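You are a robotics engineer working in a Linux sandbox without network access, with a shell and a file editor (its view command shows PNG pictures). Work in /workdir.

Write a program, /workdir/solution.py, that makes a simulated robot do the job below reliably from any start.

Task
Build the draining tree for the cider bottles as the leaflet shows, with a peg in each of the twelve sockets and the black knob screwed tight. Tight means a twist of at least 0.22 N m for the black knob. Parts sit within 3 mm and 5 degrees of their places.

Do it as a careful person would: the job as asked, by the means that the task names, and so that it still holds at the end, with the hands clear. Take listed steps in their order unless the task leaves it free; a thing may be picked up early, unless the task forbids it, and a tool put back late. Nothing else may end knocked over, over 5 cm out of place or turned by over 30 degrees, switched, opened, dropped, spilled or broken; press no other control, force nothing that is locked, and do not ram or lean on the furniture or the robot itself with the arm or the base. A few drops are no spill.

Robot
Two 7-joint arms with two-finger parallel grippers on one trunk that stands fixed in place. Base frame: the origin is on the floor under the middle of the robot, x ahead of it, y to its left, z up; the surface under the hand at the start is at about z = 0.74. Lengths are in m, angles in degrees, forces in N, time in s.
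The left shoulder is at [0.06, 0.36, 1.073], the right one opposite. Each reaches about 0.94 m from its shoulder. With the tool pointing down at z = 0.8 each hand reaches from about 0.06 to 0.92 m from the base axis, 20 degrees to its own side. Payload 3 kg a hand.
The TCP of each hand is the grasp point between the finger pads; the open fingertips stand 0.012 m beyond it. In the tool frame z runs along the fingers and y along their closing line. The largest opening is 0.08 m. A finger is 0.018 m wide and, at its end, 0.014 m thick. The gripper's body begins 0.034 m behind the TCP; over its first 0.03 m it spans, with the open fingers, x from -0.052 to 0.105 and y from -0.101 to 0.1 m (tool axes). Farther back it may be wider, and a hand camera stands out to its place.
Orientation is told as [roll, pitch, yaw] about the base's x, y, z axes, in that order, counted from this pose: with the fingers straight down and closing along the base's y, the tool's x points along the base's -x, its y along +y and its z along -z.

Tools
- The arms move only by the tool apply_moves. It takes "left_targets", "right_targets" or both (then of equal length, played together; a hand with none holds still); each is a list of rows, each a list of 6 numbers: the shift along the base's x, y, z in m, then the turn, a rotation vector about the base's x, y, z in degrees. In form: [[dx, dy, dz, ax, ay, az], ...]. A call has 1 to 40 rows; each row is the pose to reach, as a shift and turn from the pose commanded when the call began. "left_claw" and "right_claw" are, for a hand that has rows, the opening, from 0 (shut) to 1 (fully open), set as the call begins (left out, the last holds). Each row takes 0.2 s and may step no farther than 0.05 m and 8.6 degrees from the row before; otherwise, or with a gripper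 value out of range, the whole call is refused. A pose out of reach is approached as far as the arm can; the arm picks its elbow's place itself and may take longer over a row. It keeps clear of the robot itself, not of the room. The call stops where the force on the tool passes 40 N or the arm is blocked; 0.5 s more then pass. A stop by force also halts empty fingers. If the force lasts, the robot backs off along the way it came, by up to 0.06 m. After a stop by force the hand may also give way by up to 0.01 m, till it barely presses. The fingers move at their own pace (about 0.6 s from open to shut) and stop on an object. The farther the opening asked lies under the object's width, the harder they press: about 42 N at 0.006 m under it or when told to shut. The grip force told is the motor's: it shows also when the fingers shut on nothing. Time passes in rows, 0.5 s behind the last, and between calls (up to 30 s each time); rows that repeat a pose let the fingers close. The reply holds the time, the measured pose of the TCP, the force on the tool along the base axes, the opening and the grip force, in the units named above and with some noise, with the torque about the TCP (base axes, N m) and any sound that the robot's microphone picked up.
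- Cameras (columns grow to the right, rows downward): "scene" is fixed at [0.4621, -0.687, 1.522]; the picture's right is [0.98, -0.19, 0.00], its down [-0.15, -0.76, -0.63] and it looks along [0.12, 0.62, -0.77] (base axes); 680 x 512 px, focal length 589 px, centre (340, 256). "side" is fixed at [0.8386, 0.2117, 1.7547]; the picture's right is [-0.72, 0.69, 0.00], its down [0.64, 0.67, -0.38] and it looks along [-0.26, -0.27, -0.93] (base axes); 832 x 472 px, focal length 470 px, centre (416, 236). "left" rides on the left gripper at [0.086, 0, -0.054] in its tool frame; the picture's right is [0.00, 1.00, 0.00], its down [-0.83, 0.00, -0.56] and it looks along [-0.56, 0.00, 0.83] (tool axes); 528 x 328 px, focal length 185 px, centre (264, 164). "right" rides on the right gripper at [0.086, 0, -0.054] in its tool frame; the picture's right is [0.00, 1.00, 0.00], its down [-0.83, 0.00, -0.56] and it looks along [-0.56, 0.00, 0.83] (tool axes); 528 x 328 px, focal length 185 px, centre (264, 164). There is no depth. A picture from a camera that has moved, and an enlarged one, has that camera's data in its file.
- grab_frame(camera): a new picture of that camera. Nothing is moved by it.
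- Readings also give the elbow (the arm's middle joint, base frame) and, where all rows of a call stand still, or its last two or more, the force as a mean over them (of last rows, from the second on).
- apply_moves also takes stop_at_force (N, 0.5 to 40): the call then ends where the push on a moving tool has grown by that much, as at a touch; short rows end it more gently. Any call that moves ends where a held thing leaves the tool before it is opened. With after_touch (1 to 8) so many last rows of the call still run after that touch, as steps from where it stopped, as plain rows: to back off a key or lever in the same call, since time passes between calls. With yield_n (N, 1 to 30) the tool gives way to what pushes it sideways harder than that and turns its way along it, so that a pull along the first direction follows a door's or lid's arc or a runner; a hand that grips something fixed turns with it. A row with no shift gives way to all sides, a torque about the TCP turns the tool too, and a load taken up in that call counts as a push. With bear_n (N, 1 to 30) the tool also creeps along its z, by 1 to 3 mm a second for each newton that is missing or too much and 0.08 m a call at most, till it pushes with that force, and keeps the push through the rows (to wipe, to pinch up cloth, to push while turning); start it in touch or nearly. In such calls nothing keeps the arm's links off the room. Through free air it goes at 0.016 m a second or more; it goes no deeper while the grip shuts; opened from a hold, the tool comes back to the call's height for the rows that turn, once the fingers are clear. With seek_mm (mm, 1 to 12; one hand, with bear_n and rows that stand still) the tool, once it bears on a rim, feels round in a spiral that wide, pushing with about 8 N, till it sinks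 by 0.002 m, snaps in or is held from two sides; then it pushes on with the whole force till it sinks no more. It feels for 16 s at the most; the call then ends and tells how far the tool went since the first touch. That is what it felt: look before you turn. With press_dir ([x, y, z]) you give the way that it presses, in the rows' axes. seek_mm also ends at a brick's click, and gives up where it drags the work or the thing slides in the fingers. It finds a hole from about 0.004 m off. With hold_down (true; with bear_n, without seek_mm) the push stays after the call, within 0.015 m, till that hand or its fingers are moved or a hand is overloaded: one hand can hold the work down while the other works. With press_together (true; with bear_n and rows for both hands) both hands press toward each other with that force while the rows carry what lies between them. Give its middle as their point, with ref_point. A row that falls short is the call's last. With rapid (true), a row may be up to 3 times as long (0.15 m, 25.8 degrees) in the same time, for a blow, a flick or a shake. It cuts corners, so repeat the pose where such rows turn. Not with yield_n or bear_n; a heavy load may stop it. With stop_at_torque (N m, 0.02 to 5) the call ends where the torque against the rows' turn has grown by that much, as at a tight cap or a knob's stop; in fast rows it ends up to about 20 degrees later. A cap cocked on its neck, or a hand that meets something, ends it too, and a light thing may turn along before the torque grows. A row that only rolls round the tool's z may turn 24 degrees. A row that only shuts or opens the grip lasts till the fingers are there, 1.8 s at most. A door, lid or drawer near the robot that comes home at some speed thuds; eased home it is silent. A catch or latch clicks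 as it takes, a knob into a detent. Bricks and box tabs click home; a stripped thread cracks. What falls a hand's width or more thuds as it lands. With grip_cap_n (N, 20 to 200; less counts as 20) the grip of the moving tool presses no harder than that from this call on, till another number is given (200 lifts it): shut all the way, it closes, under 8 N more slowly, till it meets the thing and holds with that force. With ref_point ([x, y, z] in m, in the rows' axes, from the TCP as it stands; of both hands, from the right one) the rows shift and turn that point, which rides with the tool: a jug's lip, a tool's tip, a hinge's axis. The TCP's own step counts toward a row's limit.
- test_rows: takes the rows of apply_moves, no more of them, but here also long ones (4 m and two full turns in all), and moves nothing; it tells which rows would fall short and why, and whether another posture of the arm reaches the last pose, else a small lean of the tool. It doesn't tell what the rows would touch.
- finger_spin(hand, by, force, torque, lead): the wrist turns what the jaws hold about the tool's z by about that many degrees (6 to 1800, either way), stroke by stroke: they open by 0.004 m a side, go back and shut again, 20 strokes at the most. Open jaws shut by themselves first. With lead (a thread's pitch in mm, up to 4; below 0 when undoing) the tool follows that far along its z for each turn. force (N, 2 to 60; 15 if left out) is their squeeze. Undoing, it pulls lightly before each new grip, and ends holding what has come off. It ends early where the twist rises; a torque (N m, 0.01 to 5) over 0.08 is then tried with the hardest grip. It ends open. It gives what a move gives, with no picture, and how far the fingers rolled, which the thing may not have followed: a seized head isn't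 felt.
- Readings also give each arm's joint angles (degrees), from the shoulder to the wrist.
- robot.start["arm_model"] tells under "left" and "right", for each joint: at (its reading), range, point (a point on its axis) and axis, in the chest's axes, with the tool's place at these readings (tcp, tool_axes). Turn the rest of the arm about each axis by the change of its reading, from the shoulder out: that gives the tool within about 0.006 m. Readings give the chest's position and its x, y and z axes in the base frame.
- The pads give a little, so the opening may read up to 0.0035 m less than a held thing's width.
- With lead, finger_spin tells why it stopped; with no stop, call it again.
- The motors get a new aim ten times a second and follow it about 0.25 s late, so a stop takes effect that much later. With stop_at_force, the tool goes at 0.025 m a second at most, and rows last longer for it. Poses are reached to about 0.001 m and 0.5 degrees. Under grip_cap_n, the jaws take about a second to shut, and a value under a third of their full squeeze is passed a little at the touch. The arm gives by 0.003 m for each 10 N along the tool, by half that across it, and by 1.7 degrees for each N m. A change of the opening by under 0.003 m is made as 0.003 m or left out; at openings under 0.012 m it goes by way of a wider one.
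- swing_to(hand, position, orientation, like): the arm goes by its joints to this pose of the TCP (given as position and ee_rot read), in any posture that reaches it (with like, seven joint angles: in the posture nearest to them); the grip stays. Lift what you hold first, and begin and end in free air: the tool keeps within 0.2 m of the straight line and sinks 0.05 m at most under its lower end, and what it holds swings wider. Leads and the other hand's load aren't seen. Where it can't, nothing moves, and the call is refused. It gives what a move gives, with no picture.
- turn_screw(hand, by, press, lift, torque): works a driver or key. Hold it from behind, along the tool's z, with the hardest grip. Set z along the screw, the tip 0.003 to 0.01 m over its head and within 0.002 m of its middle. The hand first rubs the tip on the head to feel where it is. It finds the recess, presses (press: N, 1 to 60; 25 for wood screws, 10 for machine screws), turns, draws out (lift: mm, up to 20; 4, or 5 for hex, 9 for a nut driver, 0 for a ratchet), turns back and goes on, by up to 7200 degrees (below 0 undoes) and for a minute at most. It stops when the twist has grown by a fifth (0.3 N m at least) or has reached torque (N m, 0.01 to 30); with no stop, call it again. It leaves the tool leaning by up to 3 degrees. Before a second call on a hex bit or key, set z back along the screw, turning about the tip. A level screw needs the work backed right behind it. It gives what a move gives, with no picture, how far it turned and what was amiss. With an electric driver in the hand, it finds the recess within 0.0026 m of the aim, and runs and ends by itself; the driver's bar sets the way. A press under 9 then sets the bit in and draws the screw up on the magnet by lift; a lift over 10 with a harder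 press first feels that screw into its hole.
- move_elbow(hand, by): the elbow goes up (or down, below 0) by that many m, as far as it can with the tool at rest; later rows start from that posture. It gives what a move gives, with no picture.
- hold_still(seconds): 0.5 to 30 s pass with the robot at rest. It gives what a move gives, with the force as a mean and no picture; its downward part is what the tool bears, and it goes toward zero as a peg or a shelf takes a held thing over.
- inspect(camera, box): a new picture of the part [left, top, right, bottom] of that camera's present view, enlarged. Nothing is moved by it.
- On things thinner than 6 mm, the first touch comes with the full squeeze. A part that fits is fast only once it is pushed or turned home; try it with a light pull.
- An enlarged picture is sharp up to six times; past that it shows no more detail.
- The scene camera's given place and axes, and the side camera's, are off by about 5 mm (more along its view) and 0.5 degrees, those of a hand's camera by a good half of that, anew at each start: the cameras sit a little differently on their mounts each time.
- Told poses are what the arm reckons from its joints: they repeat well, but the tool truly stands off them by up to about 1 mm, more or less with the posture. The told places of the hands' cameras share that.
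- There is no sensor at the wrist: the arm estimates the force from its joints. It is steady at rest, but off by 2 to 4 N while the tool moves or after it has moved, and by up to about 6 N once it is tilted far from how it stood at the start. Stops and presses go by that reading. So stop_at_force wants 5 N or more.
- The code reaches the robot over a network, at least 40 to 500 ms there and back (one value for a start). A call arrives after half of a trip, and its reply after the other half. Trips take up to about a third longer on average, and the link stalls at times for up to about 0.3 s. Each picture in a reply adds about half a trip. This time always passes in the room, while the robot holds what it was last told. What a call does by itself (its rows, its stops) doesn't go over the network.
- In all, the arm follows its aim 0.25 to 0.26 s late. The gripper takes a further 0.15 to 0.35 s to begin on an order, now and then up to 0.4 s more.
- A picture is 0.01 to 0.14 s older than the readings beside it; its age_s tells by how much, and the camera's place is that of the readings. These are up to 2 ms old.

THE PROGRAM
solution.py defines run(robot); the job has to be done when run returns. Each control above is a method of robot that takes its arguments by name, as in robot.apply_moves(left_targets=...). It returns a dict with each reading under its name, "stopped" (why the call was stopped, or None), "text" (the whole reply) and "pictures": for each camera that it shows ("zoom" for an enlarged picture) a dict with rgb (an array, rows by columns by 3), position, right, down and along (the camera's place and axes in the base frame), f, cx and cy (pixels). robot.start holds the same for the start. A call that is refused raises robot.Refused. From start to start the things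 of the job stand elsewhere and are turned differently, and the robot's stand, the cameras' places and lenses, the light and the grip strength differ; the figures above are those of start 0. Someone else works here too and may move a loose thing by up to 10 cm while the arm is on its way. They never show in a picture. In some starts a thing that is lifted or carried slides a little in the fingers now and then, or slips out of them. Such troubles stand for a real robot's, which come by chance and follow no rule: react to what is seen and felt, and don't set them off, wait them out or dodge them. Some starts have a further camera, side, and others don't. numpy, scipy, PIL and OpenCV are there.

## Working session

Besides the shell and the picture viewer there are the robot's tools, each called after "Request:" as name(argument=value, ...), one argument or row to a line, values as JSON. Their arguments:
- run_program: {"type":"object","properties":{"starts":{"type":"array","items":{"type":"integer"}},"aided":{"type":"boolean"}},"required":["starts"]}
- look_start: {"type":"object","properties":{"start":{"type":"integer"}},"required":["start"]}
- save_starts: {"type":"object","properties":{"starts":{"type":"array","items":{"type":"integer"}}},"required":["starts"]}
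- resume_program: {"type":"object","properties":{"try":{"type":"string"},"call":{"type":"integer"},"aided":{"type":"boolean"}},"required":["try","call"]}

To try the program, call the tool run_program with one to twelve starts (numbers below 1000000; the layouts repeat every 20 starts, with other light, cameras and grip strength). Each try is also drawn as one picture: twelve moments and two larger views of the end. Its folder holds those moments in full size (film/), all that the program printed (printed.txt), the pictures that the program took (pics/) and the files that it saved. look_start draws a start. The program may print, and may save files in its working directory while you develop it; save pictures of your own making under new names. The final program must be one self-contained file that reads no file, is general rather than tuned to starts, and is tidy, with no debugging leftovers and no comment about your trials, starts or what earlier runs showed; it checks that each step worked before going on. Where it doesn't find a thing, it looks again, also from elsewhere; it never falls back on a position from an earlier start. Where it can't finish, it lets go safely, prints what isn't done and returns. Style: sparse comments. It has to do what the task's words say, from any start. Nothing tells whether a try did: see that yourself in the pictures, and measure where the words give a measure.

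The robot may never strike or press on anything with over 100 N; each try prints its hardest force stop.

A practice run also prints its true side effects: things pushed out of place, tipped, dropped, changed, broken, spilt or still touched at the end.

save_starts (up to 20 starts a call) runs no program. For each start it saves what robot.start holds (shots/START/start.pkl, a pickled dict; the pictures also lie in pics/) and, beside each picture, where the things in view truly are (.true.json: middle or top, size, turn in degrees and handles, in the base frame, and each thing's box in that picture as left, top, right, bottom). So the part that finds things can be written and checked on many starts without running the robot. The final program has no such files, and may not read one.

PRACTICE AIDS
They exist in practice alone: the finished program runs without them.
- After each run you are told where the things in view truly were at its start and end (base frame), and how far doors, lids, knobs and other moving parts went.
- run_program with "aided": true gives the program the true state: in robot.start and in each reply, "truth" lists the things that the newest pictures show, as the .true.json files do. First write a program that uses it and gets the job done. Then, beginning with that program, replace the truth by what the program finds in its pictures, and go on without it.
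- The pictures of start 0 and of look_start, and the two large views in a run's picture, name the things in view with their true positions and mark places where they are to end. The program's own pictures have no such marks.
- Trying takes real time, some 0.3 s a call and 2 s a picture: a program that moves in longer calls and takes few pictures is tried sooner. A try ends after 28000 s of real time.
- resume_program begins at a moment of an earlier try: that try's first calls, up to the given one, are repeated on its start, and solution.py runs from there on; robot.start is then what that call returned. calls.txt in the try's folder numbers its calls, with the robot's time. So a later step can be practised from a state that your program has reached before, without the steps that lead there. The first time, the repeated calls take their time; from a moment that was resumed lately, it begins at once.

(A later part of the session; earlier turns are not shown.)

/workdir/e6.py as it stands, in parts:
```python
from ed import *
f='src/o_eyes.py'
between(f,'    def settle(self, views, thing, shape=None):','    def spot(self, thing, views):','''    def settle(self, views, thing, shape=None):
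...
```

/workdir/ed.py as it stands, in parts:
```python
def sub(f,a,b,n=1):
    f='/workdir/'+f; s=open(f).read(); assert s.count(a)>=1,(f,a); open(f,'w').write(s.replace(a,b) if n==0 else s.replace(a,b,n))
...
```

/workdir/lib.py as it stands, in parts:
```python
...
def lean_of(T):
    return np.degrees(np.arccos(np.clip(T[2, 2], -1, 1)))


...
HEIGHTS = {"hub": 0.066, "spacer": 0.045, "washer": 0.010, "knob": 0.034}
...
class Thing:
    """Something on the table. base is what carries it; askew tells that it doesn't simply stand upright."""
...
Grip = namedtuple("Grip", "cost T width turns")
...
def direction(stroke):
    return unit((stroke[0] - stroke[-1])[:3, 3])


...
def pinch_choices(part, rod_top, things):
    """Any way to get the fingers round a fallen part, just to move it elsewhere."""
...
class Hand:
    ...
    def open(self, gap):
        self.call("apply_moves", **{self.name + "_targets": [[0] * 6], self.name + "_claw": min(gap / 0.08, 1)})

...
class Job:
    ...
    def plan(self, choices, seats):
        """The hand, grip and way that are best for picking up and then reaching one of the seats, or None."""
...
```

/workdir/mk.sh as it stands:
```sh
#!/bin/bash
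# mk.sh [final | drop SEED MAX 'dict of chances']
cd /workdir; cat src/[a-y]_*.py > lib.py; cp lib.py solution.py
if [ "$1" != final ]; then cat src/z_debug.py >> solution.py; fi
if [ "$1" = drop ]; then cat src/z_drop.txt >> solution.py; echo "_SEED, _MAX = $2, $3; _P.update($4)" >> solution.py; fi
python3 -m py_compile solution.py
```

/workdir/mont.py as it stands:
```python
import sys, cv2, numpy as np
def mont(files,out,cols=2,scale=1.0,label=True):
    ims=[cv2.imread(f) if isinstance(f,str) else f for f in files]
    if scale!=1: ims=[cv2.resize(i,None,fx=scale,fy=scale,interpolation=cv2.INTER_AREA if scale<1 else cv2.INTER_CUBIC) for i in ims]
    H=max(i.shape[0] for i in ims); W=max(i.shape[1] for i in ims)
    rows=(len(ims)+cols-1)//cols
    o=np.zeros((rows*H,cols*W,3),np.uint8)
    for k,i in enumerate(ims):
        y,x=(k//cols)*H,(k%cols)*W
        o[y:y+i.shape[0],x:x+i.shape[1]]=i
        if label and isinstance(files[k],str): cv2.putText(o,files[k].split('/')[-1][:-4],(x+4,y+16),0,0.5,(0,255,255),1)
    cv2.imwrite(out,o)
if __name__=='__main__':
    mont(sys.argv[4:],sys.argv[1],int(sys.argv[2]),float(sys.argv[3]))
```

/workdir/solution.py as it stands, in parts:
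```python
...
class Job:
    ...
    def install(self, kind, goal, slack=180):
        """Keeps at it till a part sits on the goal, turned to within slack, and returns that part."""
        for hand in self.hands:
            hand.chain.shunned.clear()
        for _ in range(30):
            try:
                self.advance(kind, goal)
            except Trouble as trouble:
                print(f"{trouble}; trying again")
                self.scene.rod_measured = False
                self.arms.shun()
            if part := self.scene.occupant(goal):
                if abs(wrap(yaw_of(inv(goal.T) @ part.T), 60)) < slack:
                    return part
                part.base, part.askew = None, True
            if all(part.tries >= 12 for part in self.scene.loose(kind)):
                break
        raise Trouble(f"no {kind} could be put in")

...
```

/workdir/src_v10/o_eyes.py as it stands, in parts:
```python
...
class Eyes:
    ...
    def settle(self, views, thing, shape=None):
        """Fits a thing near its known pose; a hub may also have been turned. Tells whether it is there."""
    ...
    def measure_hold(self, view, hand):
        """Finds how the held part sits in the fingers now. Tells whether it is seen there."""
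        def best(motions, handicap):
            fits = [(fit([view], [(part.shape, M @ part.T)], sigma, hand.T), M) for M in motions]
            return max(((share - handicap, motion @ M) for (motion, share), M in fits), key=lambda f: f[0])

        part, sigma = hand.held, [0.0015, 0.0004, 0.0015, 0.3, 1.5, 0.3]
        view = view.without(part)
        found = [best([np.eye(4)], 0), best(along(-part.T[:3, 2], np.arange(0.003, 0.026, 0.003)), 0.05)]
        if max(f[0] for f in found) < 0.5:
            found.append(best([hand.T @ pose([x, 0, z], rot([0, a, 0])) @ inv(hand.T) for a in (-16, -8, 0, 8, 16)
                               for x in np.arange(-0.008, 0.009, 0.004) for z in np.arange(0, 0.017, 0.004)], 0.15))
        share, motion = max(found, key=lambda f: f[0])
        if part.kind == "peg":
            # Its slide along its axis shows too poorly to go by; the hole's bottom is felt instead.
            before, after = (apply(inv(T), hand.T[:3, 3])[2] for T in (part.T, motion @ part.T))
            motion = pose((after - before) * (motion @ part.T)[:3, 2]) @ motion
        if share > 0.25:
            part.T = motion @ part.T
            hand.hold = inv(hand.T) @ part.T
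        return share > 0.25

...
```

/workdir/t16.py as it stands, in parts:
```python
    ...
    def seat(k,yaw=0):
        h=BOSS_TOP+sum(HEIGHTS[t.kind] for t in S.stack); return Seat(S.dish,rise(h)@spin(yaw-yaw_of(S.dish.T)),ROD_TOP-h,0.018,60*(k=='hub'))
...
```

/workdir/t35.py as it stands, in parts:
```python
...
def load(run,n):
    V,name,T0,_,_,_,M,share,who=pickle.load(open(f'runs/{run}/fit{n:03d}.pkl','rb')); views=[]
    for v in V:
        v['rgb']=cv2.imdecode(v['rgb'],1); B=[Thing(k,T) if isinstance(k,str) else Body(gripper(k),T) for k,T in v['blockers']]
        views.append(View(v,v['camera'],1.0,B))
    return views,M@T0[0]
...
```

```bash
cd /workdir; grep -hE 'DROP|\] recover|\] plan|TROUBLE|set_down|SLID|MOVED|CRASH|blocked|swing_to stopped|find |again|thread' runs/042_start7/log.txt | sed -n '10,200p' | cut -c1-175; grep CRASH runs/042_start7/log.txt
```

```text
[309|170] find spacer cpu 0.4
[309|170] pick again cpu 0.7
[309|170] plan spacer to dish left cost 3.65 tilt 0 lean 0 h 39 w 26 at[618.7 237.2 740. ] q[ 12.  19.   0. 123.  -0.  39.  12.] cpu 1.5
[340|187] thread spacer 27.6 truth[-0.1  0.4  0. ] dyaw -0.4 cpu 6.1
[340|187] plan hub to dish right cost 2.81 tilt 0 lean 0 h 56 w 26 at[328.1 172.1 740. ] q[ 55.  22.   9. 117.  -5.  41.  58.] cpu 1.6
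[373|204] DROP hub over the dish at [ 597.7   -6.5 1053.5]
[378|206] advance: TROUBLE the hub has slipped out of the fingers
[444|234] recover hub found L90 at[579.9 -50.9 841.5] truth[-1.1 -0.9 -0.5] dyaw -4.6 cpu 58.4
[444|234] plan ASKEW hub to dish right cost 10.13 tilt 60 lean 33 h 58 w 26 at[596.7 -22.5 841.5] q[ 19.  18.   8. 127.  59.  30. -81.] cpu 0.6
[490|244] pick: TROUBLE the fingers met something on their way to the hub
[552|272] recover hub found L90 at[574.3 -52.5 835.4] truth[-0.7 -0.5  0.4] dyaw -4.2 cpu 58.5
[552|272] plan NONE to dish cpu 0.5
[552|272] plan NONE to table0 cpu 0.5
[552|272] plan NONE to table65 cpu 0.5
[552|272] plan NONE to table126 cpu 0.7
[552|272] plan NONE to - cpu 10.5
[552|272] plan NONE to block cpu 0.1
[552|272] plan peg to block left cost 1.30 tilt 0 lean 35 h 88 w 10 at[552.9 -25.1 779.6] q[  19.   42.    6.   84.   26.   76. -103.] cpu 0.9
[613|289] plan NONE to dish cpu 0.4
[613|289] plan NONE to table0 cpu 0.5
[613|289] plan NONE to table65 cpu 0.5
[613|289] plan NONE to table126 cpu 0.5
[613|289] plan NONE to - cpu 9.0
[613|289] plan NONE to block cpu 0.1
[613|289] plan peg to block left cost 1.46 tilt 0 lean 35 h 88 w 10 at[535.1 -59.1 779.6] q[ 52.  62.  -0.  46. -19. 101. -63.] cpu 0.8
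[656|307] plan NONE to dish cpu 0.4
[656|307] plan NONE to table0 cpu 0.4
[656|307] plan NONE to table65 cpu 0.5
[656|307] plan NONE to table126 cpu 0.5
[656|307] plan NONE to - cpu 8.5
[656|307] plan NONE to block cpu 0.1
[656|307] plan peg to block left cost 1.40 tilt 0 lean 35 h 88 w 10 at[536.  -19.2 779.6] q[ 24.  16.   4. 130.  63.  34.  94.] cpu 0.9
[696|325] plan NONE to dish cpu 0.4
[696|325] plan NONE to table0 cpu 0.3
[696|325] plan NONE to table65 cpu 0.3
[696|325] plan NONE to table126 cpu 0.4
[696|325] plan NONE to - cpu 8.1
[696|325] plan NONE to block cpu 0.1
[696|325] plan peg to block left cost 1.29 tilt 0 lean 35 h 88 w 10 at[519.6 -47.9 779.6] q[ 52.  23.   4. 116. -51.  50.  93.] cpu 0.6
[764|362] plan NONE to dish cpu 0.5
[764|362] plan NONE to table0 cpu 0.5
[764|362] plan NONE to table65 cpu 0.5
[764|362] plan NONE to table126 cpu 0.5
[764|362] plan NONE to - cpu 8.7
[764|362] plan NONE to block cpu 0.1
[764|362] advance: TROUBLE no hand can take a hub
[852|394] recover hub found L90 at[575.1 -54.2 835.1] truth[ 0.1 -1.2  1.1] dyaw -3.3 cpu 64.6
[852|394] plan NONE to dish cpu 0.4
[852|394] plan NONE to table0 cpu 0.4
[852|394] plan NONE to table65 cpu 0.4
[852|394] plan NONE to table126 cpu 0.4
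[852|394] plan NONE to - cpu 7.5
[852|394] advance: TROUBLE no hand can take a hub
[920|414] recover hub found L81 at[539.4 -68.3 790.7] cpu 23.9
[920|414] plan NONE to dish cpu 0.3
[920|414] plan NONE to table0 cpu 0.3
[920|414] plan NONE to table65 cpu 0.2
[920|414] plan NONE to table126 cpu 0.3
[920|414] plan NONE to - cpu 11.0
[920|414] advance: TROUBLE no hand can take a hub
[920|414] install: TROUBLE no hub could be put in
[977|431] recover peg found L90 at[438.1 259.9 774.9] truth[ 0.1 -1.1 -0.1] cpu 12.5
[977|431] plan ASKEW peg to hub left cost 3.80 tilt 75 lean 15 h 100 w 10 at[399.7 220.5 775. ] q[  6.   1.  -0. 147.  17.  43.  38.] cpu 5.8
[1006|440] pick: TROUBLE the peg has slipped out of the fingers
[1024|450] recover peg found L90 at[515.9 350.4 744.9] truth[-0.1 -0.6 -0.1] cpu 9.0
[1024|450] plan ASKEW peg to hub left cost 4.73 tilt 75 lean 15 h 88 w 10 at[478.5 310.1 745. ] q[  -5.   10.    0.  133.   14.   48. -147.] cpu 5.6
[1102|485] feed: TROUBLE the peg doesn't go in
[1116|494] set_down  cpu 0.8
[1116|494] plan peg to hub left cost 0.55 tilt 0 lean 0 h 88 w 10 at[ 393.1 -229.8  744. ] q[60. 34.  1. 97. -1. 49. 97.] cpu 1.5
[1161|520] feed: TROUBLE the peg doesn't go in
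[1178|530] set_down  cpu 1.7
[1178|530] plan peg to hub left cost 0.24 tilt 0 lean 0 h 88 w 10 at[ 395.9 -274.8  744. ] q[58. 42.  5. 84. -4. 54. 10.] cpu 0.9
[1208|549] plan peg to hub left cost 0.47 tilt 0 lean 0 h 88 w 10 at[ 449.2 -317.7  744. ] q[59. 57.  2. 57. -1. 66. 36.] cpu 1.3
[1251|575] plan peg to hub right cost 0.94 tilt 0 lean 0 h 88 w 10 at[410.9 159.5 744. ] q[ 51.  27.   5. 110.  -3.  44.  28.] cpu 1.6
[1300|603] feed: TROUBLE the peg doesn't go in
[1307|608] SLID peg [-6.  -0.2  0.7] [0.1 7.4 0. ] n134 0.32 0.24 0.40 0.31 0.28 0.38 0.24 0.23 0.42
[1314|610] SLID peg [-11.9   0.    4.5] [-0.1 14.6  0. ] n134 0.22 0.37 0.30 0.53 0.38 0.40 0.29 0.49 0.47
[1321|613] SLID peg [-9.4 -0.   0.7] [ -0.  -16.3   0. ] n134 0.24 0.18 0.27 0.25 0.40 0.30 0.32 0.19 0.50
[1321|613] bring: TROUBLE the peg can't be brought to its place in this grip
[1321|613] bring: TROUBLE the peg can't be brought to its place in this grip
[1330|616] SLID peg [-11.    0.1   4.1] [ 0.  15.9 -0. ] n134 0.12 0.14 0.24 0.25 0.17 0.28 0.30 0.19 0.17
[1349|624] CRASH share_seen:1393 < seated:1629 < confirm:1647 < place:1893 < set_down:1899 < advance:1909 < install:1934 < fill_sockets:1950 < thread:1962 < upper_hub:1970 < r
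[1349|624] CRASH share_seen:1393 < seated:1629 < confirm:1647 < place:1893 < set_down:1899 < advance:1909 < install:1934 < fill_sockets:1950 < thread:1962 < upper_hub:1970 < run:2004 < run:2116 AttributeError("'NoneType' object has no attribute 'points'")
```

```bash
cd /workdir && grep -hE 'DROP|\] recover|\] plan|TROUBLE|set_down|SLID|MOVED|CRASH|blocked|swing_to stopped|find |again|thread' runs/042_start3/log.txt | sed -n '10,200p' | cut -c1-160; python3 mont.py v/end.png 2 1.0 $(ls runs/042_start3/film/*.png | tail -2) $(ls runs/042_start7/film/*.png | tail -2)
```

```text
[315|171] thread spacer 24.1 truth[ 0.1 -1.3 -0. ] dyaw 0.1 cpu 4.0
[315|171] plan hub to dish left cost 2.24 tilt 15 lean 15 h 57 w 26 at[ 543.9 -306.9  740. ] q[ 54.  58.   2.  59. -11.  51.  36.] cpu 2.6
[339|183] DROP hub over the dish at [ 566.6  196.2 1053. ]
[345|185] advance: TROUBLE the hub has slipped out of the fingers
[458|221] recover hub found L108 at[543.5 159.8 848.4] truth[-0.5 -1.2  0.4] dyaw -18.0 cpu 106.3
[458|221] plan NONE to dish cpu 0.3
[458|221] plan NONE to table0 cpu 0.3
[458|221] plan NONE to table65 cpu 0.4
[458|221] plan NONE to table126 cpu 0.4
[458|221] plan NONE to - cpu 10.2
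[458|221] plan NONE to block cpu 0.1
[458|221] plan peg to block left cost 3.12 tilt 15 lean 23 h 88 w 10 at[565.6 148.8 779.6] q[  9.  12.   3. 135.  43.  31.  31.] cpu 0.9
[522|239] plan NONE to dish cpu 0.4
[522|239] plan NONE to table0 cpu 0.4
[522|239] plan NONE to table65 cpu 0.4
[522|239] plan NONE to table126 cpu 0.4
[522|239] plan NONE to - cpu 9.8
[522|239] plan NONE to block cpu 0.1
[522|239] plan peg to block left cost 1.44 tilt 0 lean 35 h 88 w 10 at[547.4 123.7 779.6] q[ 30.   7.   5. 143. -73.  31. -28.] cpu 1.2
[565|257] plan NONE to dish cpu 0.5
[565|257] plan NONE to table0 cpu 0.4
[565|257] plan NONE to table65 cpu 0.4
[565|257] plan NONE to table126 cpu 0.3
[565|257] plan NONE to - cpu 7.3
[565|257] plan NONE to block cpu 0.1
[565|257] plan peg to block left cost 1.30 tilt 0 lean 35 h 88 w 10 at[580.4 139.4 779.6] q[10. 42.  2. 83. 19. 85. 30.] cpu 0.8
[607|275] plan NONE to dish cpu 0.4
[607|275] plan NONE to table0 cpu 0.4
[607|275] plan NONE to table65 cpu 0.4
[607|275] plan NONE to table126 cpu 0.4
[607|275] plan NONE to - cpu 8.1
[607|275] plan NONE to block cpu 0.1
[607|275] plan peg to block left cost 1.65 tilt 0 lean 35 h 88 w 10 at[560.6 112.4 779.6] q[ 42.  32.  -0. 100. -29.  73.  -9.] cpu 1.0
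[647|293] plan NONE to dish cpu 0.4
[647|293] plan NONE to table0 cpu 0.4
[647|293] plan NONE to table65 cpu 0.4
[647|293] plan NONE to table126 cpu 0.4
[647|293] plan NONE to - cpu 8.5
[647|293] plan peg to block left cost 3.17 tilt 0 lean 35 h 88 w 10 at[547.  141.4 779.6] q[ 28.   5.   1. 144. 131.   4.  74.] cpu 0.7
[672|301] pick: TROUBLE the fingers met something on their way to the peg
[682|306] plan NONE to dish cpu 0.3
[682|306] plan NONE to table0 cpu 0.3
[682|306] plan NONE to table65 cpu 0.3
[682|306] plan NONE to table126 cpu 0.3
[682|306] plan NONE to - cpu 6.8
[682|306] plan peg to block left cost 3.59 tilt 0 lean 35 h 88 w 10 at[546.3 142.2 779.6] q[  28.    5.    1.  143.  134.    4. -108.] cpu 0.9
[707|314] pick: TROUBLE the fingers met something on their way to the peg
[716|319] plan NONE to dish cpu 0.4
[716|319] plan NONE to table0 cpu 0.4
[716|319] plan NONE to table65 cpu 0.3
[716|319] plan NONE to table126 cpu 0.2
[716|319] plan NONE to - cpu 6.4
[716|319] plan NONE to block cpu 0.1
[716|319] plan peg to block left cost 1.92 tilt 0 lean 35 h 88 w 10 at[580.2 119.5 779.6] q[ 28.  57.  -1.  55.  -3. 103. -37.] cpu 0.8
[757|337] plan NONE to dish cpu 0.4
[757|337] plan NONE to table0 cpu 0.4
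[757|337] plan NONE to table65 cpu 0.4
[757|337] plan NONE to table126 cpu 0.4
[757|337] plan NONE to - cpu 8.0
[757|337] plan NONE to block cpu 0.4
[757|337] advance: TROUBLE no hand can take a hub
[878|366] recover hub found L111 at[537.6 161.1 829.1] truth[-0.4 -0.9  0.1] dyaw -0.1 cpu 93.9
[878|366] plan NONE to dish cpu 0.3
[878|366] plan NONE to table0 cpu 0.3
[878|366] plan NONE to table65 cpu 0.3
[878|366] plan NONE to table126 cpu 0.3
[878|366] plan NONE to - cpu 8.0
[878|366] advance: TROUBLE no hand can take a hub
[1015|398] recover hub found L111 at[537.2 161.1 829.2] truth[-0.8 -0.9  0.2] dyaw -18.4 cpu 92.5
[1015|398] plan NONE to dish cpu 0.3
[1015|398] plan NONE to table0 cpu 0.3
[1015|398] plan NONE to table65 cpu 0.3
[1015|398] plan NONE to table126 cpu 0.3
[1015|398] plan NONE to - cpu 7.8
[1015|398] advance: TROUBLE no hand can take a hub
[1015|398] install: TROUBLE no hub could be put in
[1015|398] plan peg to hub left cost 0.45 tilt 0 lean 0 h 88 w 10 at[ 349.7 -121.3  744. ] q[ 49.  18.  10. 125.  -5.  38.  -3.] cpu 1.3
[1075|416] plan peg to hub left cost 1.28 tilt 30 lean 30 h 88 w 10 at[362.8 362.5 744. ] q[   3.   -5.    0.  153.   -7.   62. -187.] cpu 3.6
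[1111|434] plan peg to hub left cost 1.30 tilt 30 lean 30 h 88 w 10 at[349.3 408.8 744. ] q[ -10.   -6.   -1.  154.    2.   62. -177.] cpu 3.2
[1157|457] plan peg to hub left cost 1.34 tilt 0 lean 0 h 88 w 10 at[442.8 -70.3 744. ] q[  40.   19.    8.  122.   -4.   39. -104.] cpu 2.1
[1183|472] find dish cpu 0.5
[1183|472] bring: TROUBLE the hub isn't where it was
[1199|480] set_down  cpu 1.3
[1199|480] plan peg to hub left cost 1.25 tilt 0 lean 0 h 88 w 10 at[ 414.8 -108.9  744. ] q[ 48.  21.   5. 119.  -3.  40.  50.] cpu 2.6
[1230|497] plan peg to hub left cost 1.88 tilt 0 lean 0 h 88 w 10 at[ 387.4 -148.5  744. ] q[ 52.  23.   5. 115.  -3.  41.  85.] cpu 3.2
[1322|542] recover peg found L79 at[584.4 203.4 762.9] truth[-0.6 -0.6 -0.1] cpu 17.7
[1322|542] plan ASKEW peg to hub left cost 4.73 tilt 45 lean 34 h 88 w 10 at[565.7 152.8 752.4] q[  -5.   26.    4.  115.   36.   58. -135.] cpu 4.4
[1359|554] SLID peg [6.4 0.1 6.5] [-0.1 -0.  -0.1] n134 0.42 0.49 0.49 0.47 0.39 0.36 0.45 0.41 0.39
```

```bash
cd /workdir && python3 - <<'E'
from ed import *
sub('src/o_eyes.py','''        if part.kind == "peg":
            self.settle([view for view''','''        if part.kind == "peg" and seat.base:
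            self.settle([view for view''')
E
ls runs/042_start3/plan*.pkl runs/042_start7/plan*.pkl | tr '\n' ' '; for r in 3 7; do grep -h "examine hub share 0.[6-9]" runs/042_start$r/log.txt | cut -c1-60; done; cat src/l_plan.py | sed -n '1,240p'
```

```text
runs/042_start3/plan221.pkl runs/042_start3/plan239.pkl runs/042_start3/plan257.pkl runs/042_start3/plan275.pkl runs/042_start3/plan293.pkl runs/042_start3/plan306.pkl runs/042_start3/plan319.pkl runs/042_start3/plan337.pkl runs/042_start3/plan366.pkl runs/042_start3/plan398.pkl runs/042_start3/plan542.pkl runs/042_start7/plan234.pkl runs/042_start7/plan272.pkl runs/042_start7/plan289.pkl runs/042_start7/plan307.pkl runs/042_start7/plan325.pkl runs/042_start7/plan362.pkl runs/042_start7/plan394.pkl runs/042_start7/plan414.pkl runs/042_start7/plan431.pkl runs/042_start7/plan450.pkl [458|221]   fit#90 examine hub share 0.89 d[ 7.9 -2.4  3.3] 
[878|366]   fit#169 examine hub share 0.90 d[-23.2 -10.7  16
[1015|398]   fit#195 examine hub share 0.92 d[  9.4 -10.2   
[444|234]   fit#80 examine hub share 0.91 d[ 0.2  1.9 -4.6] 
[552|272]   fit#94 examine hub share 0.90 d[-8.7 -2.2  0.7] 
[852|394]   fit#134 examine hub share 0.86 d[-28.6  -9.1  14
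[920|414]   fit#146 examine hub share 0.62 d[  0.  -29.1  93


# ---------------------------------------------------------------- planning

CAMERA_BOX = (pose([0.092, 0, -0.064], MOUNT[:3, :3]), np.full(3, 0.0125))
CORNERS = np.array(list(np.ndindex(2, 2, 2))) * 2 - 1
FAR = 0.03
SAFE_HEIGHT = 1.14


class Room:
    """The obstacles for one arm."""

    def __init__(self, things, robot=((0, 0, 0, 0),), far_edge=np.inf):
        balls = [t.balls_at(t.T) + [0, 0, 0, 0.008 * (t.kind == "leaflet")] for t in things]
        self.robot, self.balls = np.array(robot), np.vstack(balls + [robot])
        self.tree, self.floors, self.far_edge = cKDTree(self.balls[:, :3]), floors(things), far_edge

    def around(self, centres, radius):
        """Free space round balls with these centres, least over the last but one axis."""
        distance, nearest = self.tree.query(centres, distance_upper_bound=np.max(radius) + 2 * FAR)
        free = distance - np.append(self.balls[:, 3], 0)[nearest]
        free = np.minimum(free, (norm(centres[..., None, :] - self.robot[:, :3]) - self.robot[:, 3]).min(-1))
        free = np.minimum(free, np.minimum(centres[..., 2] - TABLE, self.far_edge + 0.04 - centres[..., 0]))
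        return np.minimum((free - radius).min(-1), FAR)

    def tool_space(self, poses, gap):
        """Free space round the gripper at each pose: for the fingers, and for the rest."""
        boxes = [(pose((a + b) / 2), (b - a) / 2) for a, b in gripper(gap).boxes] + [CAMERA_BOX]
        near = self.balls[cKDTree(poses[:, :3, 3]).query(self.balls[:, :3])[0] < 0.4]
        local = (near[:, :3] - poses[:, None, :3, 3]) @ poses[:, :3, :3]
        slack = near[:, 3] + FAR
        which, ball = np.nonzero((np.abs(local[..., 0] - 0.027) < 0.083 + slack)
                                 & (np.abs(local[..., 1]) < 0.102 + slack) & (local[..., 2] < 0.012 + slack))
        local, free = local[which, ball], np.full((len(boxes), len(poses)), FAR)
        for row, (B, half) in zip(free, boxes):
            beyond = np.abs(apply(inv(B), local)) - half
            np.minimum.at(row, which, norm(np.maximum(beyond, 0)) - near[ball, 3])
            corners = apply(B, CORNERS * half) @ poses[:, :3, :3].swapaxes(1, 2) + poses[:, None, :3, 3]
            air = corners[..., 2] - floor_under(corners, self.floors)
            row[:] = np.minimum(row, np.minimum(air, self.far_edge + 0.04 - corners[..., 0]).min(1))
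        return free[:6].min(0), free[6:].min(0)

    def load_space(self, poses, load):
        """Free space round balls that ride with the tool."""
        return self.around(load[:, :3] @ poses[:, :3, :3].swapaxes(1, 2) + poses[:, None, :3, 3], load[:, 3])

    def space(self, chain, postures, gap, load=None):
        """Free space round the arm, the gripper and its load."""
        poses = chain.forward(postures)[0]
        free = np.minimum(np.minimum(*self.tool_space(poses, gap)), self.around(chain.links(postures), LINK_RADIUS))
        return free if load is None else np.minimum(free, self.load_space(poses, load))


def rate_strokes(chain, now, room, strokes, gap):
    """Cost of each straight stroke (a row of tool poses), and the posture in which to begin it."""
    count, steps = strokes.shape[:2]
    result, postures = np.full(count, np.inf), np.zeros((count, 7))
    cost, free = np.zeros(count), np.arange(count)
    for k in reversed(range(steps)):
        fingers, body = room.tool_space(strokes[free, k], gap)
        cost[free] = np.maximum(cost[free], 150 * np.maximum(0.015 - body, 0) + 300 * np.maximum(0.005 - fingers, 0))
        free = free[(fingers > 0.001) & (body > 0.0025)]
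        if len(free) == 0:
            return result, postures
    seeds = np.array([[0, 15, 0, 100, 0, 70, wrist] for wrist in (-150, -45, 60)], float)
    index = np.repeat(free, len(seeds))
    first, reached = chain.solve(strokes[index, 0], np.tile(seeds, (len(free), 1)), 24, ease=0.3)
    q, strain = first, np.zeros(len(index))
    for k in range(steps):
        previous = q
        q, ok = chain.solve(strokes[index, k], q, 4)
        links = room.around(chain.links(q), LINK_RADIUS)
        reached &= ok & (links > 0.01) & (chain.margin(q) > 5) & (np.abs(q - previous).max(1) < 30)
        strain = np.maximum(strain, np.maximum(22 - chain.margin(q), 0) ** 2 / 100 + 50 * (FAR - links))
    total = cost[index] + strain + np.abs(first - now).max(1) / 250 + np.abs(first[:, 2]) / 80
    total += sum(4 * (np.abs(first - q).max(1) < 20) for q in chain.shunned)
    total = np.where(reached, total, np.inf).reshape(len(free), -1)
    result[free] = total.min(1)
    postures[free] = first.reshape(len(free), -1, 7)[np.arange(len(free)), total.argmin(1)]
    return result, postures


def ladder(chain, q, direction):
    """Postures that take the tool from q along direction, as far as the arm reaches."""
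    T, rungs = chain.forward(q[None])[0], [q]
    for distance in (0.04, 0.09, 0.15, 0.22, 0.3):
        rungs.append(chain.solve(pose(distance * direction) @ T, rungs[-1][None], 8)[0][0])
    return rungs[1:]


def joint_line(a, b, step=2.0):
    return np.linspace(a, b, int(np.abs(b - a).max() / step) + 3)


def route(chain, space, start, goal, rest):
    """Postures that lead to goal along straight lines of the joints. space has a column for each group of obstacles."""
    def passable(i, j, step):
        """Where start or goal are tighter than the clearance, the space has to grow on the way from them."""
        line = joint_line(stops[i], stops[j], step)
        gain = growth * np.linspace([0], [np.abs(stops[j] - stops[i]).max()], len(line))
        return (space(line) > np.minimum(clearance, np.minimum(tight[i] + gain, tight[j] + gain[::-1]))).all()

    stops = [start, goal, rest]
    for q in (start, goal):
        rungs = ladder(chain, q, UP)
        stops += rungs + ladder(chain, q, -chain.forward(q[None])[0][0, :3, 2])[:3]
        stops += [np.append(r[:6], goal[6] if q is start else start[6]) for r in rungs[2::2]]
    scatter = np.random.default_rng(0).normal(0, 15, (16, 7))
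    stops = np.vstack([stops, np.linspace(start, goal, 16) * 0.7 + 0.3 * rest + scatter])
    stops = np.clip(stops, chain.low, chain.high)
    free = space(stops)
    tight = np.vstack([0.9 * free[:2] - 0.001, np.full_like(free[2:], np.inf)])
    for clearance, growth in ((0.022, 0.0007), (0.014, 0.0003), (0.007, 0)):
        usable, checked = np.append([True, True], free[2:].min(1) > clearance), set()
        costs = (np.abs(stops[:, None] - stops).max(2) + 40) * np.outer(usable, usable)
        while (previous := dijkstra(costs, indices=0, return_predecessors=True)[1])[1] >= 0:
            way = [1]
            while way[0] != 0:
                way.insert(0, previous[way[0]])
            for step, leg in [(step, leg) for step in (4, 0.8) for leg in zip(way, way[1:])]:
                if (step, leg) not in checked and not passable(*leg, step):
                    costs[leg] = 0
                    break
                checked.add((step, leg))
            else:
                return stops[way[1:]]
    return None


# width between the pads; height of the grasp point on the standing part, and tilts of the tool to try;
# heights at which a fallen part may be taken from the side, and heights at which it may just be pinched
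Grasp = namedtuple("Grasp", "width height tilts sideways pinched")
GRASPS = {
    "hub": Grasp(0.026, 0.056, (0, 15, -15, 30, 45, 55), (0.058,), (0.058, 0.008)),
    "spacer": Grasp(0.026, 0.039, (0, 15, -15, 30, -30, 45), (0.035, 0.025), (0.0225, 0.01, 0.035)),
    "washer": Grasp(0.034, 0.0, (0, 15, -15, 30), (0.005, 0.016), (0.005,)),
    "knob": Grasp(0.039, 0.022, (0, 15, -15, 30), (0.0255, 0.016), (0.022,)),
    "peg": Grasp(0.010, 0.088, (0, 15, 30, -15, 45, -30, 60), (0.088, 0.1, 0.072, 0.055), np.linspace(0.01, 0.1, 7)),
}
SIDEWAYS_TILTS = (60, -60, 45, -45, 75, -75, 90, -90, 105, -105, 120, -120, 135, -135)
PINCH_TILTS = (0, 15, -15, 25, -25, 35, -35, 45, -45, 50, 55)
CLEARANCE = 0.015
SHUT = 0.005
HOVER = 0.04
LEAD = 0.025
TURNS = np.arange(0, 360, 15)

# T is the tool's pose in the frame of the part, or None for a mere pinch, in which the part may turn;
# turns, if any, are the only ones about the part's axis that fit
Grip = namedtuple("Grip", "cost T width turns")
Take = namedtuple("Take", "part T turn stroke")


def opening(part, width):
    return width + (0.009 if part.askew else CLEARANCE)


def tip_depth(tilt):
    """How far the tilted fingers reach below the grasp point."""
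    return 0.012 * abs(np.cos(np.radians(tilt))) + 0.009 * abs(np.sin(np.radians(tilt)))


def squared(hold):
    """A part's pose in the tool frame once the pads have turned it flat and brought it to their middle."""
    turn = Rotation.align_vectors(hold[:3, 2] * [1, 1e-6, 1], hold[:3, 2])[0].as_matrix()
    hold = pose(R=turn) @ hold
    return pose([0, -hold[1, 3], 0]) @ hold


def grips(kind, askew):
    grasp = GRASPS[kind]
    for tilt in grasp.tilts:
        height = max(grasp.height, tip_depth(tilt) + (0.0435 if kind == "hub" else 0.0015))
        back = 0.0045 if tilt > 50 and kind == "hub" else 0
        yield Grip(abs(tilt) / 40 + 0.5 * (tilt < 0), pose([-back, 0, height], tool(0, tilt)), grasp.width, ())
    for rank, height in enumerate(grasp.sideways if askew else ()):
        for tilt in SIDEWAYS_TILTS:
            back = np.sign(tilt) * max(tip_depth(90 - tilt) + 0.002 - grasp.width / 2, 0)
            yield Grip(1 + 0.5 * rank + 0.3 * (tilt < 0), pose([-back, 0, height], tool(0, tilt)), grasp.width, ())
    for tilt in SIDEWAYS_TILTS if askew and kind == "hub" else ():
        two_sockets = pose([-np.sign(tilt) * 0.0322, 0, 0.032], tool(0, tilt))
        yield Grip(3, two_sockets, 0.052, np.arange(30, 360, 60))


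def approaches(part, goal, rod_top):
    """Strokes that end at goal: from above or along the part's hole, and for a fallen part also along the fingers."""
    on_rod = norm((part.middle - rod_top)[:2]) < 0.01
    top = max(TABLE + 0.15 - goal[2, 3], HOVER + 0.01, on_rod * (rod_top[2] + LEAD - part.points[:, 2].min()))
    axes = [part.T[:3, 2] if part.base else UP]
    for axis in axes + [-goal[:3, 2]] if part.askew and not on_rod and lean_of(goal) < 170 else axes:
        yield along(axis, np.linspace(top, 0, 11 if part.askew else 5)) @ goal


def direction(stroke):
    return unit((stroke[0] - stroke[-1])[:3, 3])


def takes(part, grip, step, rod_top):
    """Ways to take the part in that grip: its pose (either way up, if that is all one), a turn, the way in."""
    ends = [part.T]
    if part.kind in ("peg", "spacer", "washer"):
        ends.append(part.T @ pose(2 * part.shape.middle, rot([180, 0, 0])))
    for T in ends:
        steepest = (5 < lean_of(T) < 175) * np.degrees(np.arctan2(T[2, 1], T[2, 0]))
        for turn in grip.turns if len(grip.turns) else steepest + np.arange(0, 360, step):
            goal = T @ spin(turn) @ grip.T
            if goal[2, 2] < -0.49 and abs(goal[2, 1]) < 0.4:
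                yield from (Take(part, T, turn, stroke) for stroke in approaches(part, goal, rod_top))


def proper_choices(parts, rod_top):
    for grip in grips(parts[0].kind, parts[0].askew):
        yield grip, [way for part in parts for way in takes(part, grip, 15 if len(parts) < 3 else 30, rod_top)]


def pinch_choices(part, rod_top, things):
    """Any way to get the fingers round a fallen part, just to move it elsewhere."""
    grasp = GRASPS[part.kind]
    centres = apply(part.T, np.outer(grasp.pinched, UP))
    for tilt in PINCH_TILTS:
        heights = np.maximum(centres[:, 2], floor_under(centres, things) + tip_depth(tilt) + 0.002)
        goals = [pose([*c[:2], z], tool(a, tilt)) for c, z in zip(centres, heights) for a in range(0, 360, 10)]
        ways = [Take(part, part.T, 0, stroke) for goal in goals for stroke in approaches(part, goal, rod_top)]
        for extra in (0, 0.011, 0.022):
            yield Grip(150 * extra, None, grasp.width + extra, ()), ways


def place_strokes(seat, grip, turns, entry, last):
    """The part comes along the seat's axis from entry plus the lead down to last."""
    heights = along(UP, np.linspace(entry + LEAD, last, 4 + int((entry - last) / 0.04)))
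    return np.array([seat @ spin(a) @ heights @ grip for a in turns])


def lowest_on_rod(rod, seat, grip, gap):
    """How near to its seat the part can be taken before the rod meets the gripper."""
    heights = np.arange(0.24, -0.001, -0.002)
    blocked = Room([rod]).tool_space(seat @ along(UP, heights) @ grip, gap)[1] < 0.003
    return heights[blocked.argmax() - 1] if blocked.any() else 0.0
```

```bash
cd /workdir && python3 mont.py v/b.png 1 1.0 runs/042_start3/fit090.jpg runs/042_start3/fit169.jpg runs/042_start7/fit134.jpg
```

```text
(no output)
```

View /workdir/v/b.png

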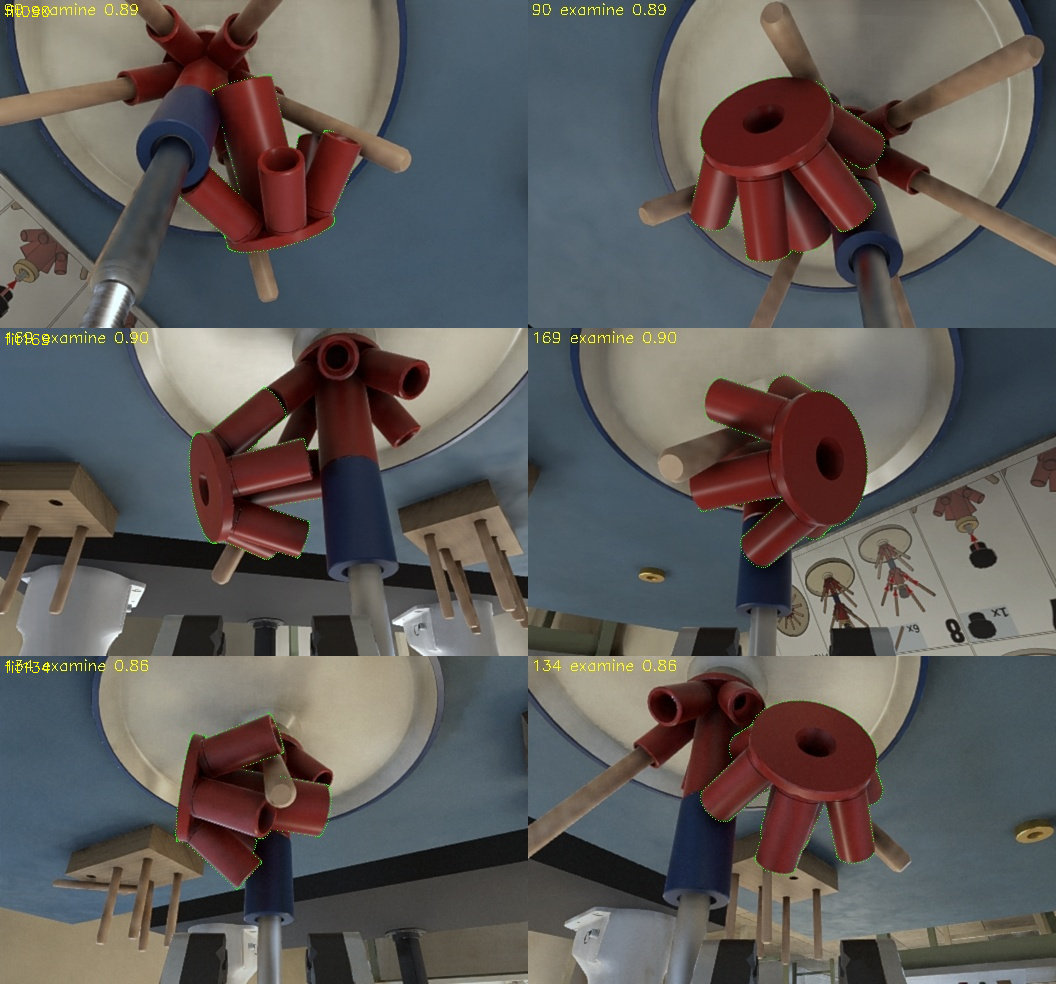

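```bash
cd /workdir && cat src/m_hand.py; grep -l "plan" t*.py b_*.py | tr '\n' ' '; cat t32.py | head -50
```

```text
# ---------------------------------------------------------------- one hand

class Trouble(Exception):
    """A step went otherwise than planned."""


class Hand:
    def __init__(self, robot, name, reading):
        self.robot, self.name, self.reading = robot, name, reading
        self.chain = Chain(robot.start, name)
        self.side = self.chain.side
        self.lens = robot.start["pictures"][name]
        self.mount, self.gain = MOUNT, 1.0
        self.held = self.hold = self.taken_at = None
        self.rest = self.posture_for(pose([0.4, 0.36 * self.side, 1.2], DOWNWARD))
        self.parking = self.posture_for(pose([0.27, 0.62 * self.side, 1.16], tool(30 * self.side, 0)))

    @property
    def T(self):
        return read_pose(self.reading, self.name)

    @property
    def q(self):
        return np.array(self.reading[self.name + "_joint angles"], float)

    @property
    def gap(self):
        return self.reading[self.name + "_finger_gap"]

    @property
    def parked(self):
        return np.abs(self.q - self.parking).max() < 20

    def posture_for(self, T):
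        q, reached = self.chain.solve(T[None], [[0, 15, 0, 100, 0, 70, 0]], 40, ease=0.3)
        return q[0] if reached[0] else None

    def call(self, control, **arguments):
        reply = getattr(self.robot, control)(**arguments)
        self.reading.update(reply)
        part = self.held
        if part:
            part.T = self.T @ self.hold
            if self.gap < SHUT or "left the tool" in (reply["stopped"] or ""):
                self.release()
                part.lost = True
                raise Trouble(f"the {part.kind} has slipped out of the fingers")
        return reply

    def follow(self, poses, force=None):
        """Leads the tool through the poses; with a force, only till it touches something."""
        T = self.T
        rows = [[*(P[:3, 3] - T[:3, 3]).tolist(), *rotvec(P[:3, :3] @ T[:3, :3].T).tolist()] for P in poses]
        guard = {"stop_at_force": force} if force else {}
        stopped = self.call("apply_moves", **{self.name + "_targets": rows}, **guard)["stopped"]
        if not force if stopped else norm((self.T - poses[-1])[:3, 3]) > 0.01:
            raise Trouble("the hand didn't get where it was sent")

    def move(self, goal):
        self.follow(straight(self.T, goal, 0.025))

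    def slide(self, goal, axis, force=None):
        """Steps onto the line through goal along axis, then goes down that line."""
        height = (self.T[:3, 3] - goal[:3, 3]) @ axis
        onto = pose(axis * height) @ goal
        self.follow(straight(self.T, onto, 0.01) + straight(onto, goal, max(0.003, abs(height) / 32)), force)

    def open(self, gap):
        self.call("apply_moves", **{self.name + "_targets": [[0] * 6], self.name + "_claw": min(gap / 0.08, 1)})

    def take(self, part, grip):
        self.open(0)
        if not (SHUT if grip.T is None else grip.width - 0.005) < self.gap < grip.width + 0.004:
            self.open(opening(part, grip.width))
            part.lost = True
            raise Trouble(f"the fingers didn't shut on the {part.kind}")
        hold = inv(self.T) @ part.T
        flat = grip.T is not None or abs(self.gap - GRASPS[part.kind].width) < 0.004
        self.held, self.hold, self.taken_at = part, squared(hold) if flat else hold, part.T
        part.base, part.askew = None, True

    def release(self):
        self.held = None
        self.open(self.gap + CLEARANCE)

    def swing(self, goal):
        """Goes to a posture along the straight line of the joints, in as many legs as keep the tool to that line."""
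        line = joint_line(self.q, goal)
        poses, first = self.chain.forward(line)[0], 0
        while first < len(line) - 1:
            last = next(k for k in range(len(line) - 1, first, -1) if nearly_straight(poses[first:k + 1, :3, 3]))
            self.leg(line[last], poses[first:last + 1])
            first = last

    def leg(self, goal, poses):
        angles = Rotation.from_matrix(poses[-1, :3, :3] @ DOWNWARD).as_euler("xyz", degrees=True)
        try:
            self.call("swing_to", hand=self.name, position=poses[-1, :3, 3].tolist(),
                      orientation=angles.tolist(), like=goal.tolist())
        except self.robot.Refused:
            rows = [P for a, b in zip([self.T, *poses[1:]], poses[1:]) for P in straight(a, b, 0.04)]
            for k in range(0, len(rows), 8):
                self.follow(rows[k:k + 8])
        if np.abs(self.T - poses[-1]).max() > 0.03:
            raise Trouble("the arm didn't get where it was sent")

    def camera(self):
        return self.T @ self.mount

    def picture(self, points=None, margin=0.01):
        """The whole view, or the part of it round the points."""
        if points is None:
            return self.call("grab_frame", camera=self.name)["pictures"][self.name]
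        view = View(self.lens, self.camera())
        pixels = view.project(points)
        border = view.f * margin / norm(points - view.eye).min()
        low, high = pixels.min(0) - border, pixels.max(0) + border
        half = np.minimum(max(((high - low) / view.size).max(), 1 / 6), 1) * view.size / 2
        centre = np.clip((low + high) / 2, half, view.size - half)
        return self.enlarge(centre - half, centre + half)

    def enlarge(self, low, high):
        box = np.round([*low, *high]).astype(int).tolist()
        return self.call("inspect", camera=self.name, box=box)["pictures"]["zoom"]

    def panorama(self):
        """The whole view at twice the detail, joined from its four quarters."""
        whole = self.picture()
        rgb = cv2.resize(np.asarray(whole["rgb"], np.float32), None, fx=2, fy=2)
        h, w = whole["rgb"].shape[:2]
        for i, j in np.ndindex(2, 2):
            tile = self.enlarge((i * w / 2, j * h / 2), ((i + 1) * w / 2, (j + 1) * h / 2))["rgb"]
            quarter = rgb[j * h:(j + 1) * h, i * w:(i + 1) * w]
            quarter[:] = cv2.resize(tile, (w, h)) * quarter.mean((0, 1)) / tile.mean((0, 1))
        return {"rgb": rgb, **{key: 2 * whole[key] for key in ("f", "cx", "cy")}}


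def nearly_straight(path):
    bulge = norm(path - np.linspace(path[0], path[-1], len(path))).max()
    return bulge < 0.14 and path[:, 2].min() > min(path[0, 2], path[-1, 2]) - 0.035


def straight(a, b, step):
    shift, turn = b[:3, 3] - a[:3, 3], rotvec(b[:3, :3] @ a[:3, :3].T)
    n = int(max(norm(shift) / step, norm(turn) / 6)) + 1
    return [pose(a[:3, 3] + shift * k / n, rot(turn * k / n) @ a[:3, :3]) for k in range(1, n + 1)]
t10.py t11.py t22.py t30.py t32.py t34.py from t31 import *
def climb(views, shape, T, plan=((20,0.004),(20,0.004),(12,0.003),(12,0.003),(6,0.002),(6,0.002))):
    cube=np.array(list(np.ndindex(3,3,3)))-1
    for angle, step in plan:
        turns=[pose(shape.middle,rot(angle*e))@pose(-shape.middle) for e in cube if np.abs(e).sum()<2]
        T,score=sweep(views,shape,T@np.array(turns),step*(np.array(list(np.ndindex(5,5,5)))-2),step)
    return T,score
if __name__=='__main__':
    near=norm(FLOOR[...,:2]-[0.545,0.011])<0.04; ims=[]; S=SHAPES['hub']
    for a,b,h in PAIRS:
        V=[view(a,h),view(b,h)]; t=time.time(); F=search_fallen(V,'hub',near,things)
        V=[v.without(dish) for v in V]; t=time.time(); F=[climb(V,S,T)[::-1] for _,T in F[:5]]
        print(' '.join(f"{s:.2f}{(apply(T,SHAPES['hub'].middle)*1000).round().astype(int)}L{lean_of(T):.0f}" for s,T in F[:5]),f'{time.time()-t:.1f}')
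        T,s=fit_freely(V,S,[T for _,T in F[:5]]); print(f'{s:.2f}',apply(T,[0,0,0.033])*1000,lean_of(T),f'{time.time()-t:.1f}')
        ims.append(np.vstack([draw(v,SHAPES['hub'],T) for v in V]))
    cv2.imwrite('v/a.png',cv2.resize(np.hstack(ims),None,fx=0.75,fy=0.75,interpolation=cv2.INTER_AREA))
```

```bash
cd /workdir && export OMP_NUM_THREADS=1 OPENBLAS_NUM_THREADS=1; cat src/[a-y]_*.py > lib.py; cat t22.py; ls shots | tr '\n' ' '
```

```text
import re,glob,collections
import numpy as np
rows=[]
for f in sorted(glob.glob('runs/02[0-7]_start*/log.txt'))+sorted(glob.glob('runs/019_start*/log.txt')):
    kind=None; stops=[]; slid=[]
    for l in open(f):
        m=re.search(r'\] plan (ASKEW )?(\w+) to (\w+)',l)
        if m: kind=(m.group(2),m.group(3)); stops=[]; slid=[]
        if 'SLID' in l: slid.append(l.split('SLID')[1].strip()[:40])
        if '] bring' in l: stops=[]
        m=re.search(r'apply_moves stopped.*p\[([^\]]*)\]',l)
        if m: stops.append(np.array(m.group(1).split(),float))
        m=re.search(r'feed left (-?[\d.]+)',l)
        if m and kind==('peg','hub'):
            left=float(m.group(1)); rows.append((f,left,[round(left+np.linalg.norm(s-stops[-1]),1) for s in stops[:-1]],slid))
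print(len(rows)); L=np.array([r[1] for r in rows]); print(np.percentile(L,[0,1,5,50,95,99,100]))
for r in rows:
    if r[2] or abs(r[1])>3.5: print(r[0][5:-8],r[1],r[2][:8],r[3])
0 1 10 11 12 13 14 15 16 17 18 19 2 3 4 5 6 7 8 9 
```

```bash
cd /workdir && export OMP_NUM_THREADS=1 OPENBLAS_NUM_THREADS=1; grep -l "plan.*pkl" *.py; cat > t43.py <<'E'
import sys,pickle,time
import lib
from lib import *
np.set_printoptions(precision=1,suppress=True,linewidth=200)
class R:
    Refused=Exception
def setup(run,n):
    s=int(run.split('start')[1])%20
    r=R(); r.start=pickle.load(open(f'shots/{s}/start.pkl','rb')); job=Job(r); D=pickle.load(open(f'runs/{run}/plan{n}.pkl','rb')); sc=job.scene
    sc.all=[Thing(k,T) for k,T,*_ in D['all']]
    for t,(k,T,b,a,l) in zip(sc.all,D['all']): t.base=None if b is None else sc.all[b]; t.askew=a; t.lost=l
    sc.dish=[t for t in sc.all if t.kind=='dish'][0]; sc.rod=[t for t in sc.all if t.kind=='rod'][0]; sc.bounds=D['bounds']
    sc.stack=sorted([t for t in sc.all if t.base is sc.dish and t.kind in HEIGHTS],key=lambda t:t.T[2,3])
    for h,q in zip(job.hands,D['q']): h.reading[h.name+'_joint angles']=list(q)
    return job,sc.all[D['part']]
if __name__=='__main__':
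  for run,n in [a.split(':') for a in sys.argv[1:]]:
    job,part=setup(run,n); sc=job.scene
    C=list(pinch_choices(part,sc.rod_top,sc.things))[::3]
    for extra in (0.033,0.044):
        t=time.process_time(); p=job.plan([(Grip(0,None,0.026+extra,()),w) for _,w in C],[])
        print(run,n,extra,p and f"{p.hand.name} cost {p.cost:.1f} lean {180-lean_of(p.way.stroke[-1]):.0f} G {(inv(part.T)@p.way.stroke[-1])[:3,3]*1000} y {(inv(part.T)@p.way.stroke[-1])[:3,1]} dir {direction(p.way.stroke)}",f'{time.process_time()-t:.1f}')
E
python3 t43.py 042_start3:221 042_start3:337 042_start3:366 > m0.out & python3 t43.py 042_start7:272 042_start7:362 042_start7:394 > m1.out; wait; cat m0.out m1.out
```

```text
solution.py
t10.py
t11.py
042_start3 221 0.033 None 2.4
042_start3 221 0.044 left cost 6.0 lean 25 G [0. 0. 8.] y [ 0.3  0.9 -0.1] dir [0.1 0.4 0.9] 2.9
042_start3 337 0.033 None 2.0
042_start3 337 0.044 left cost 4.0 lean 45 G [0. 0. 8.] y [-0.3 -1.  -0.1] dir [0.2 0.7 0.7] 3.8
042_start3 366 0.033 None 2.2
042_start3 366 0.044 left cost 4.6 lean 25 G [-0.  0.  8.] y [0.7 0.7 0.1] dir [0.1 0.4 0.9] 3.3
042_start7 272 0.033 None 3.0
042_start7 272 0.044 None 3.2
042_start7 362 0.033 None 2.2
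042_start7 362 0.044 left cost 3.0 lean 35 G [0. 0. 8.] y [-0.3 -0.9  0. ] dir [0.4 0.4 0.8] 3.5
042_start7 394 0.033 None 2.2
042_start7 394 0.044 left cost 3.4 lean 35 G [0. 0. 8.] y [ 0.3  1.  -0. ] dir [0.4 0.4 0.8] 3.2
```

```bash
cd /workdir && python3 - <<'E'
from ed import *
sub('src/l_plan.py','''        for extra in (0, 0.011, 0.022):
''','''        for extra in (0, 0.011, 0.022, 0.044) if part.kind == "hub" else (0, 0.011, 0.022):
''')
E
for d in runs/0[1-4]*; do [ -f $d/solution.py ] || continue; if grep -q "_dswing" $d/solution.py; then continue; fi; s=$(grep -v "^$" $d/printed.txt 2>/dev/null | sed -E 's/; trying again//; s/the //g; s/ has slipped out of fingers/-SLIP/' | cut -c1-60 | tr '\n' ';' | cut -c1-200); echo "${d#runs/} $s"; done > all.txt; wc -l all.txt; grep -c SLIP all.txt; grep -E "SLIP|Stopped|CRASH" all.txt
```

```text
105 all.txt
10
015_start0 CRASH;
016_start12 CRASH;
016_start13 CRASH;
016_start15 CRASH;
018_start37 CRASH;
018_start39 CRASH;
018_start43 CRASH;
020_start43 hub-SLIP;no hand can take a spacer;no hand can take a spacer;no hand can take a spacer;no hand can take a spacer;no hand can take a spacer;no hand can take a spacer;no hand can take a spacer;no hand c
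026_start53 spacer-SLIP;
030_start56 no hand can take a peg;no hand can take a peg;no hand can take a peg;Stopped: no peg could be put in. Not done: upper pegs.;
030_start57 hub-SLIP;
030_start59 fingers didn't shut on peg;spacer-SLIP;fingers met something on their way to peg;no hand can take a peg;no hand can take a peg;Stopped: no peg could be put in. Not done: upper pegs.;
030_start62 peg-SLIP;
037_start83 washer-SLIP;
038_start90 hub-SLIP;
038_start92 peg-SLIP;
038_start93 washer-SLIP;fingers met something on their way to washer;
038_start96 hub-SLIP;spacer-SLIP;Stopped: no hub could be put in. Not done: upper hub, washer;
```

```bash
cd /workdir && ./mk.sh drop 5 0 '{}' && echo "_OVER = [('hub',1)]; _RAD = (0.04, 0.11)" >> solution.py && awk 'length>120' src/[a-y]_*.py; rm -rf src_v10; cp -r src src_v10
```

```text
(no output)
```

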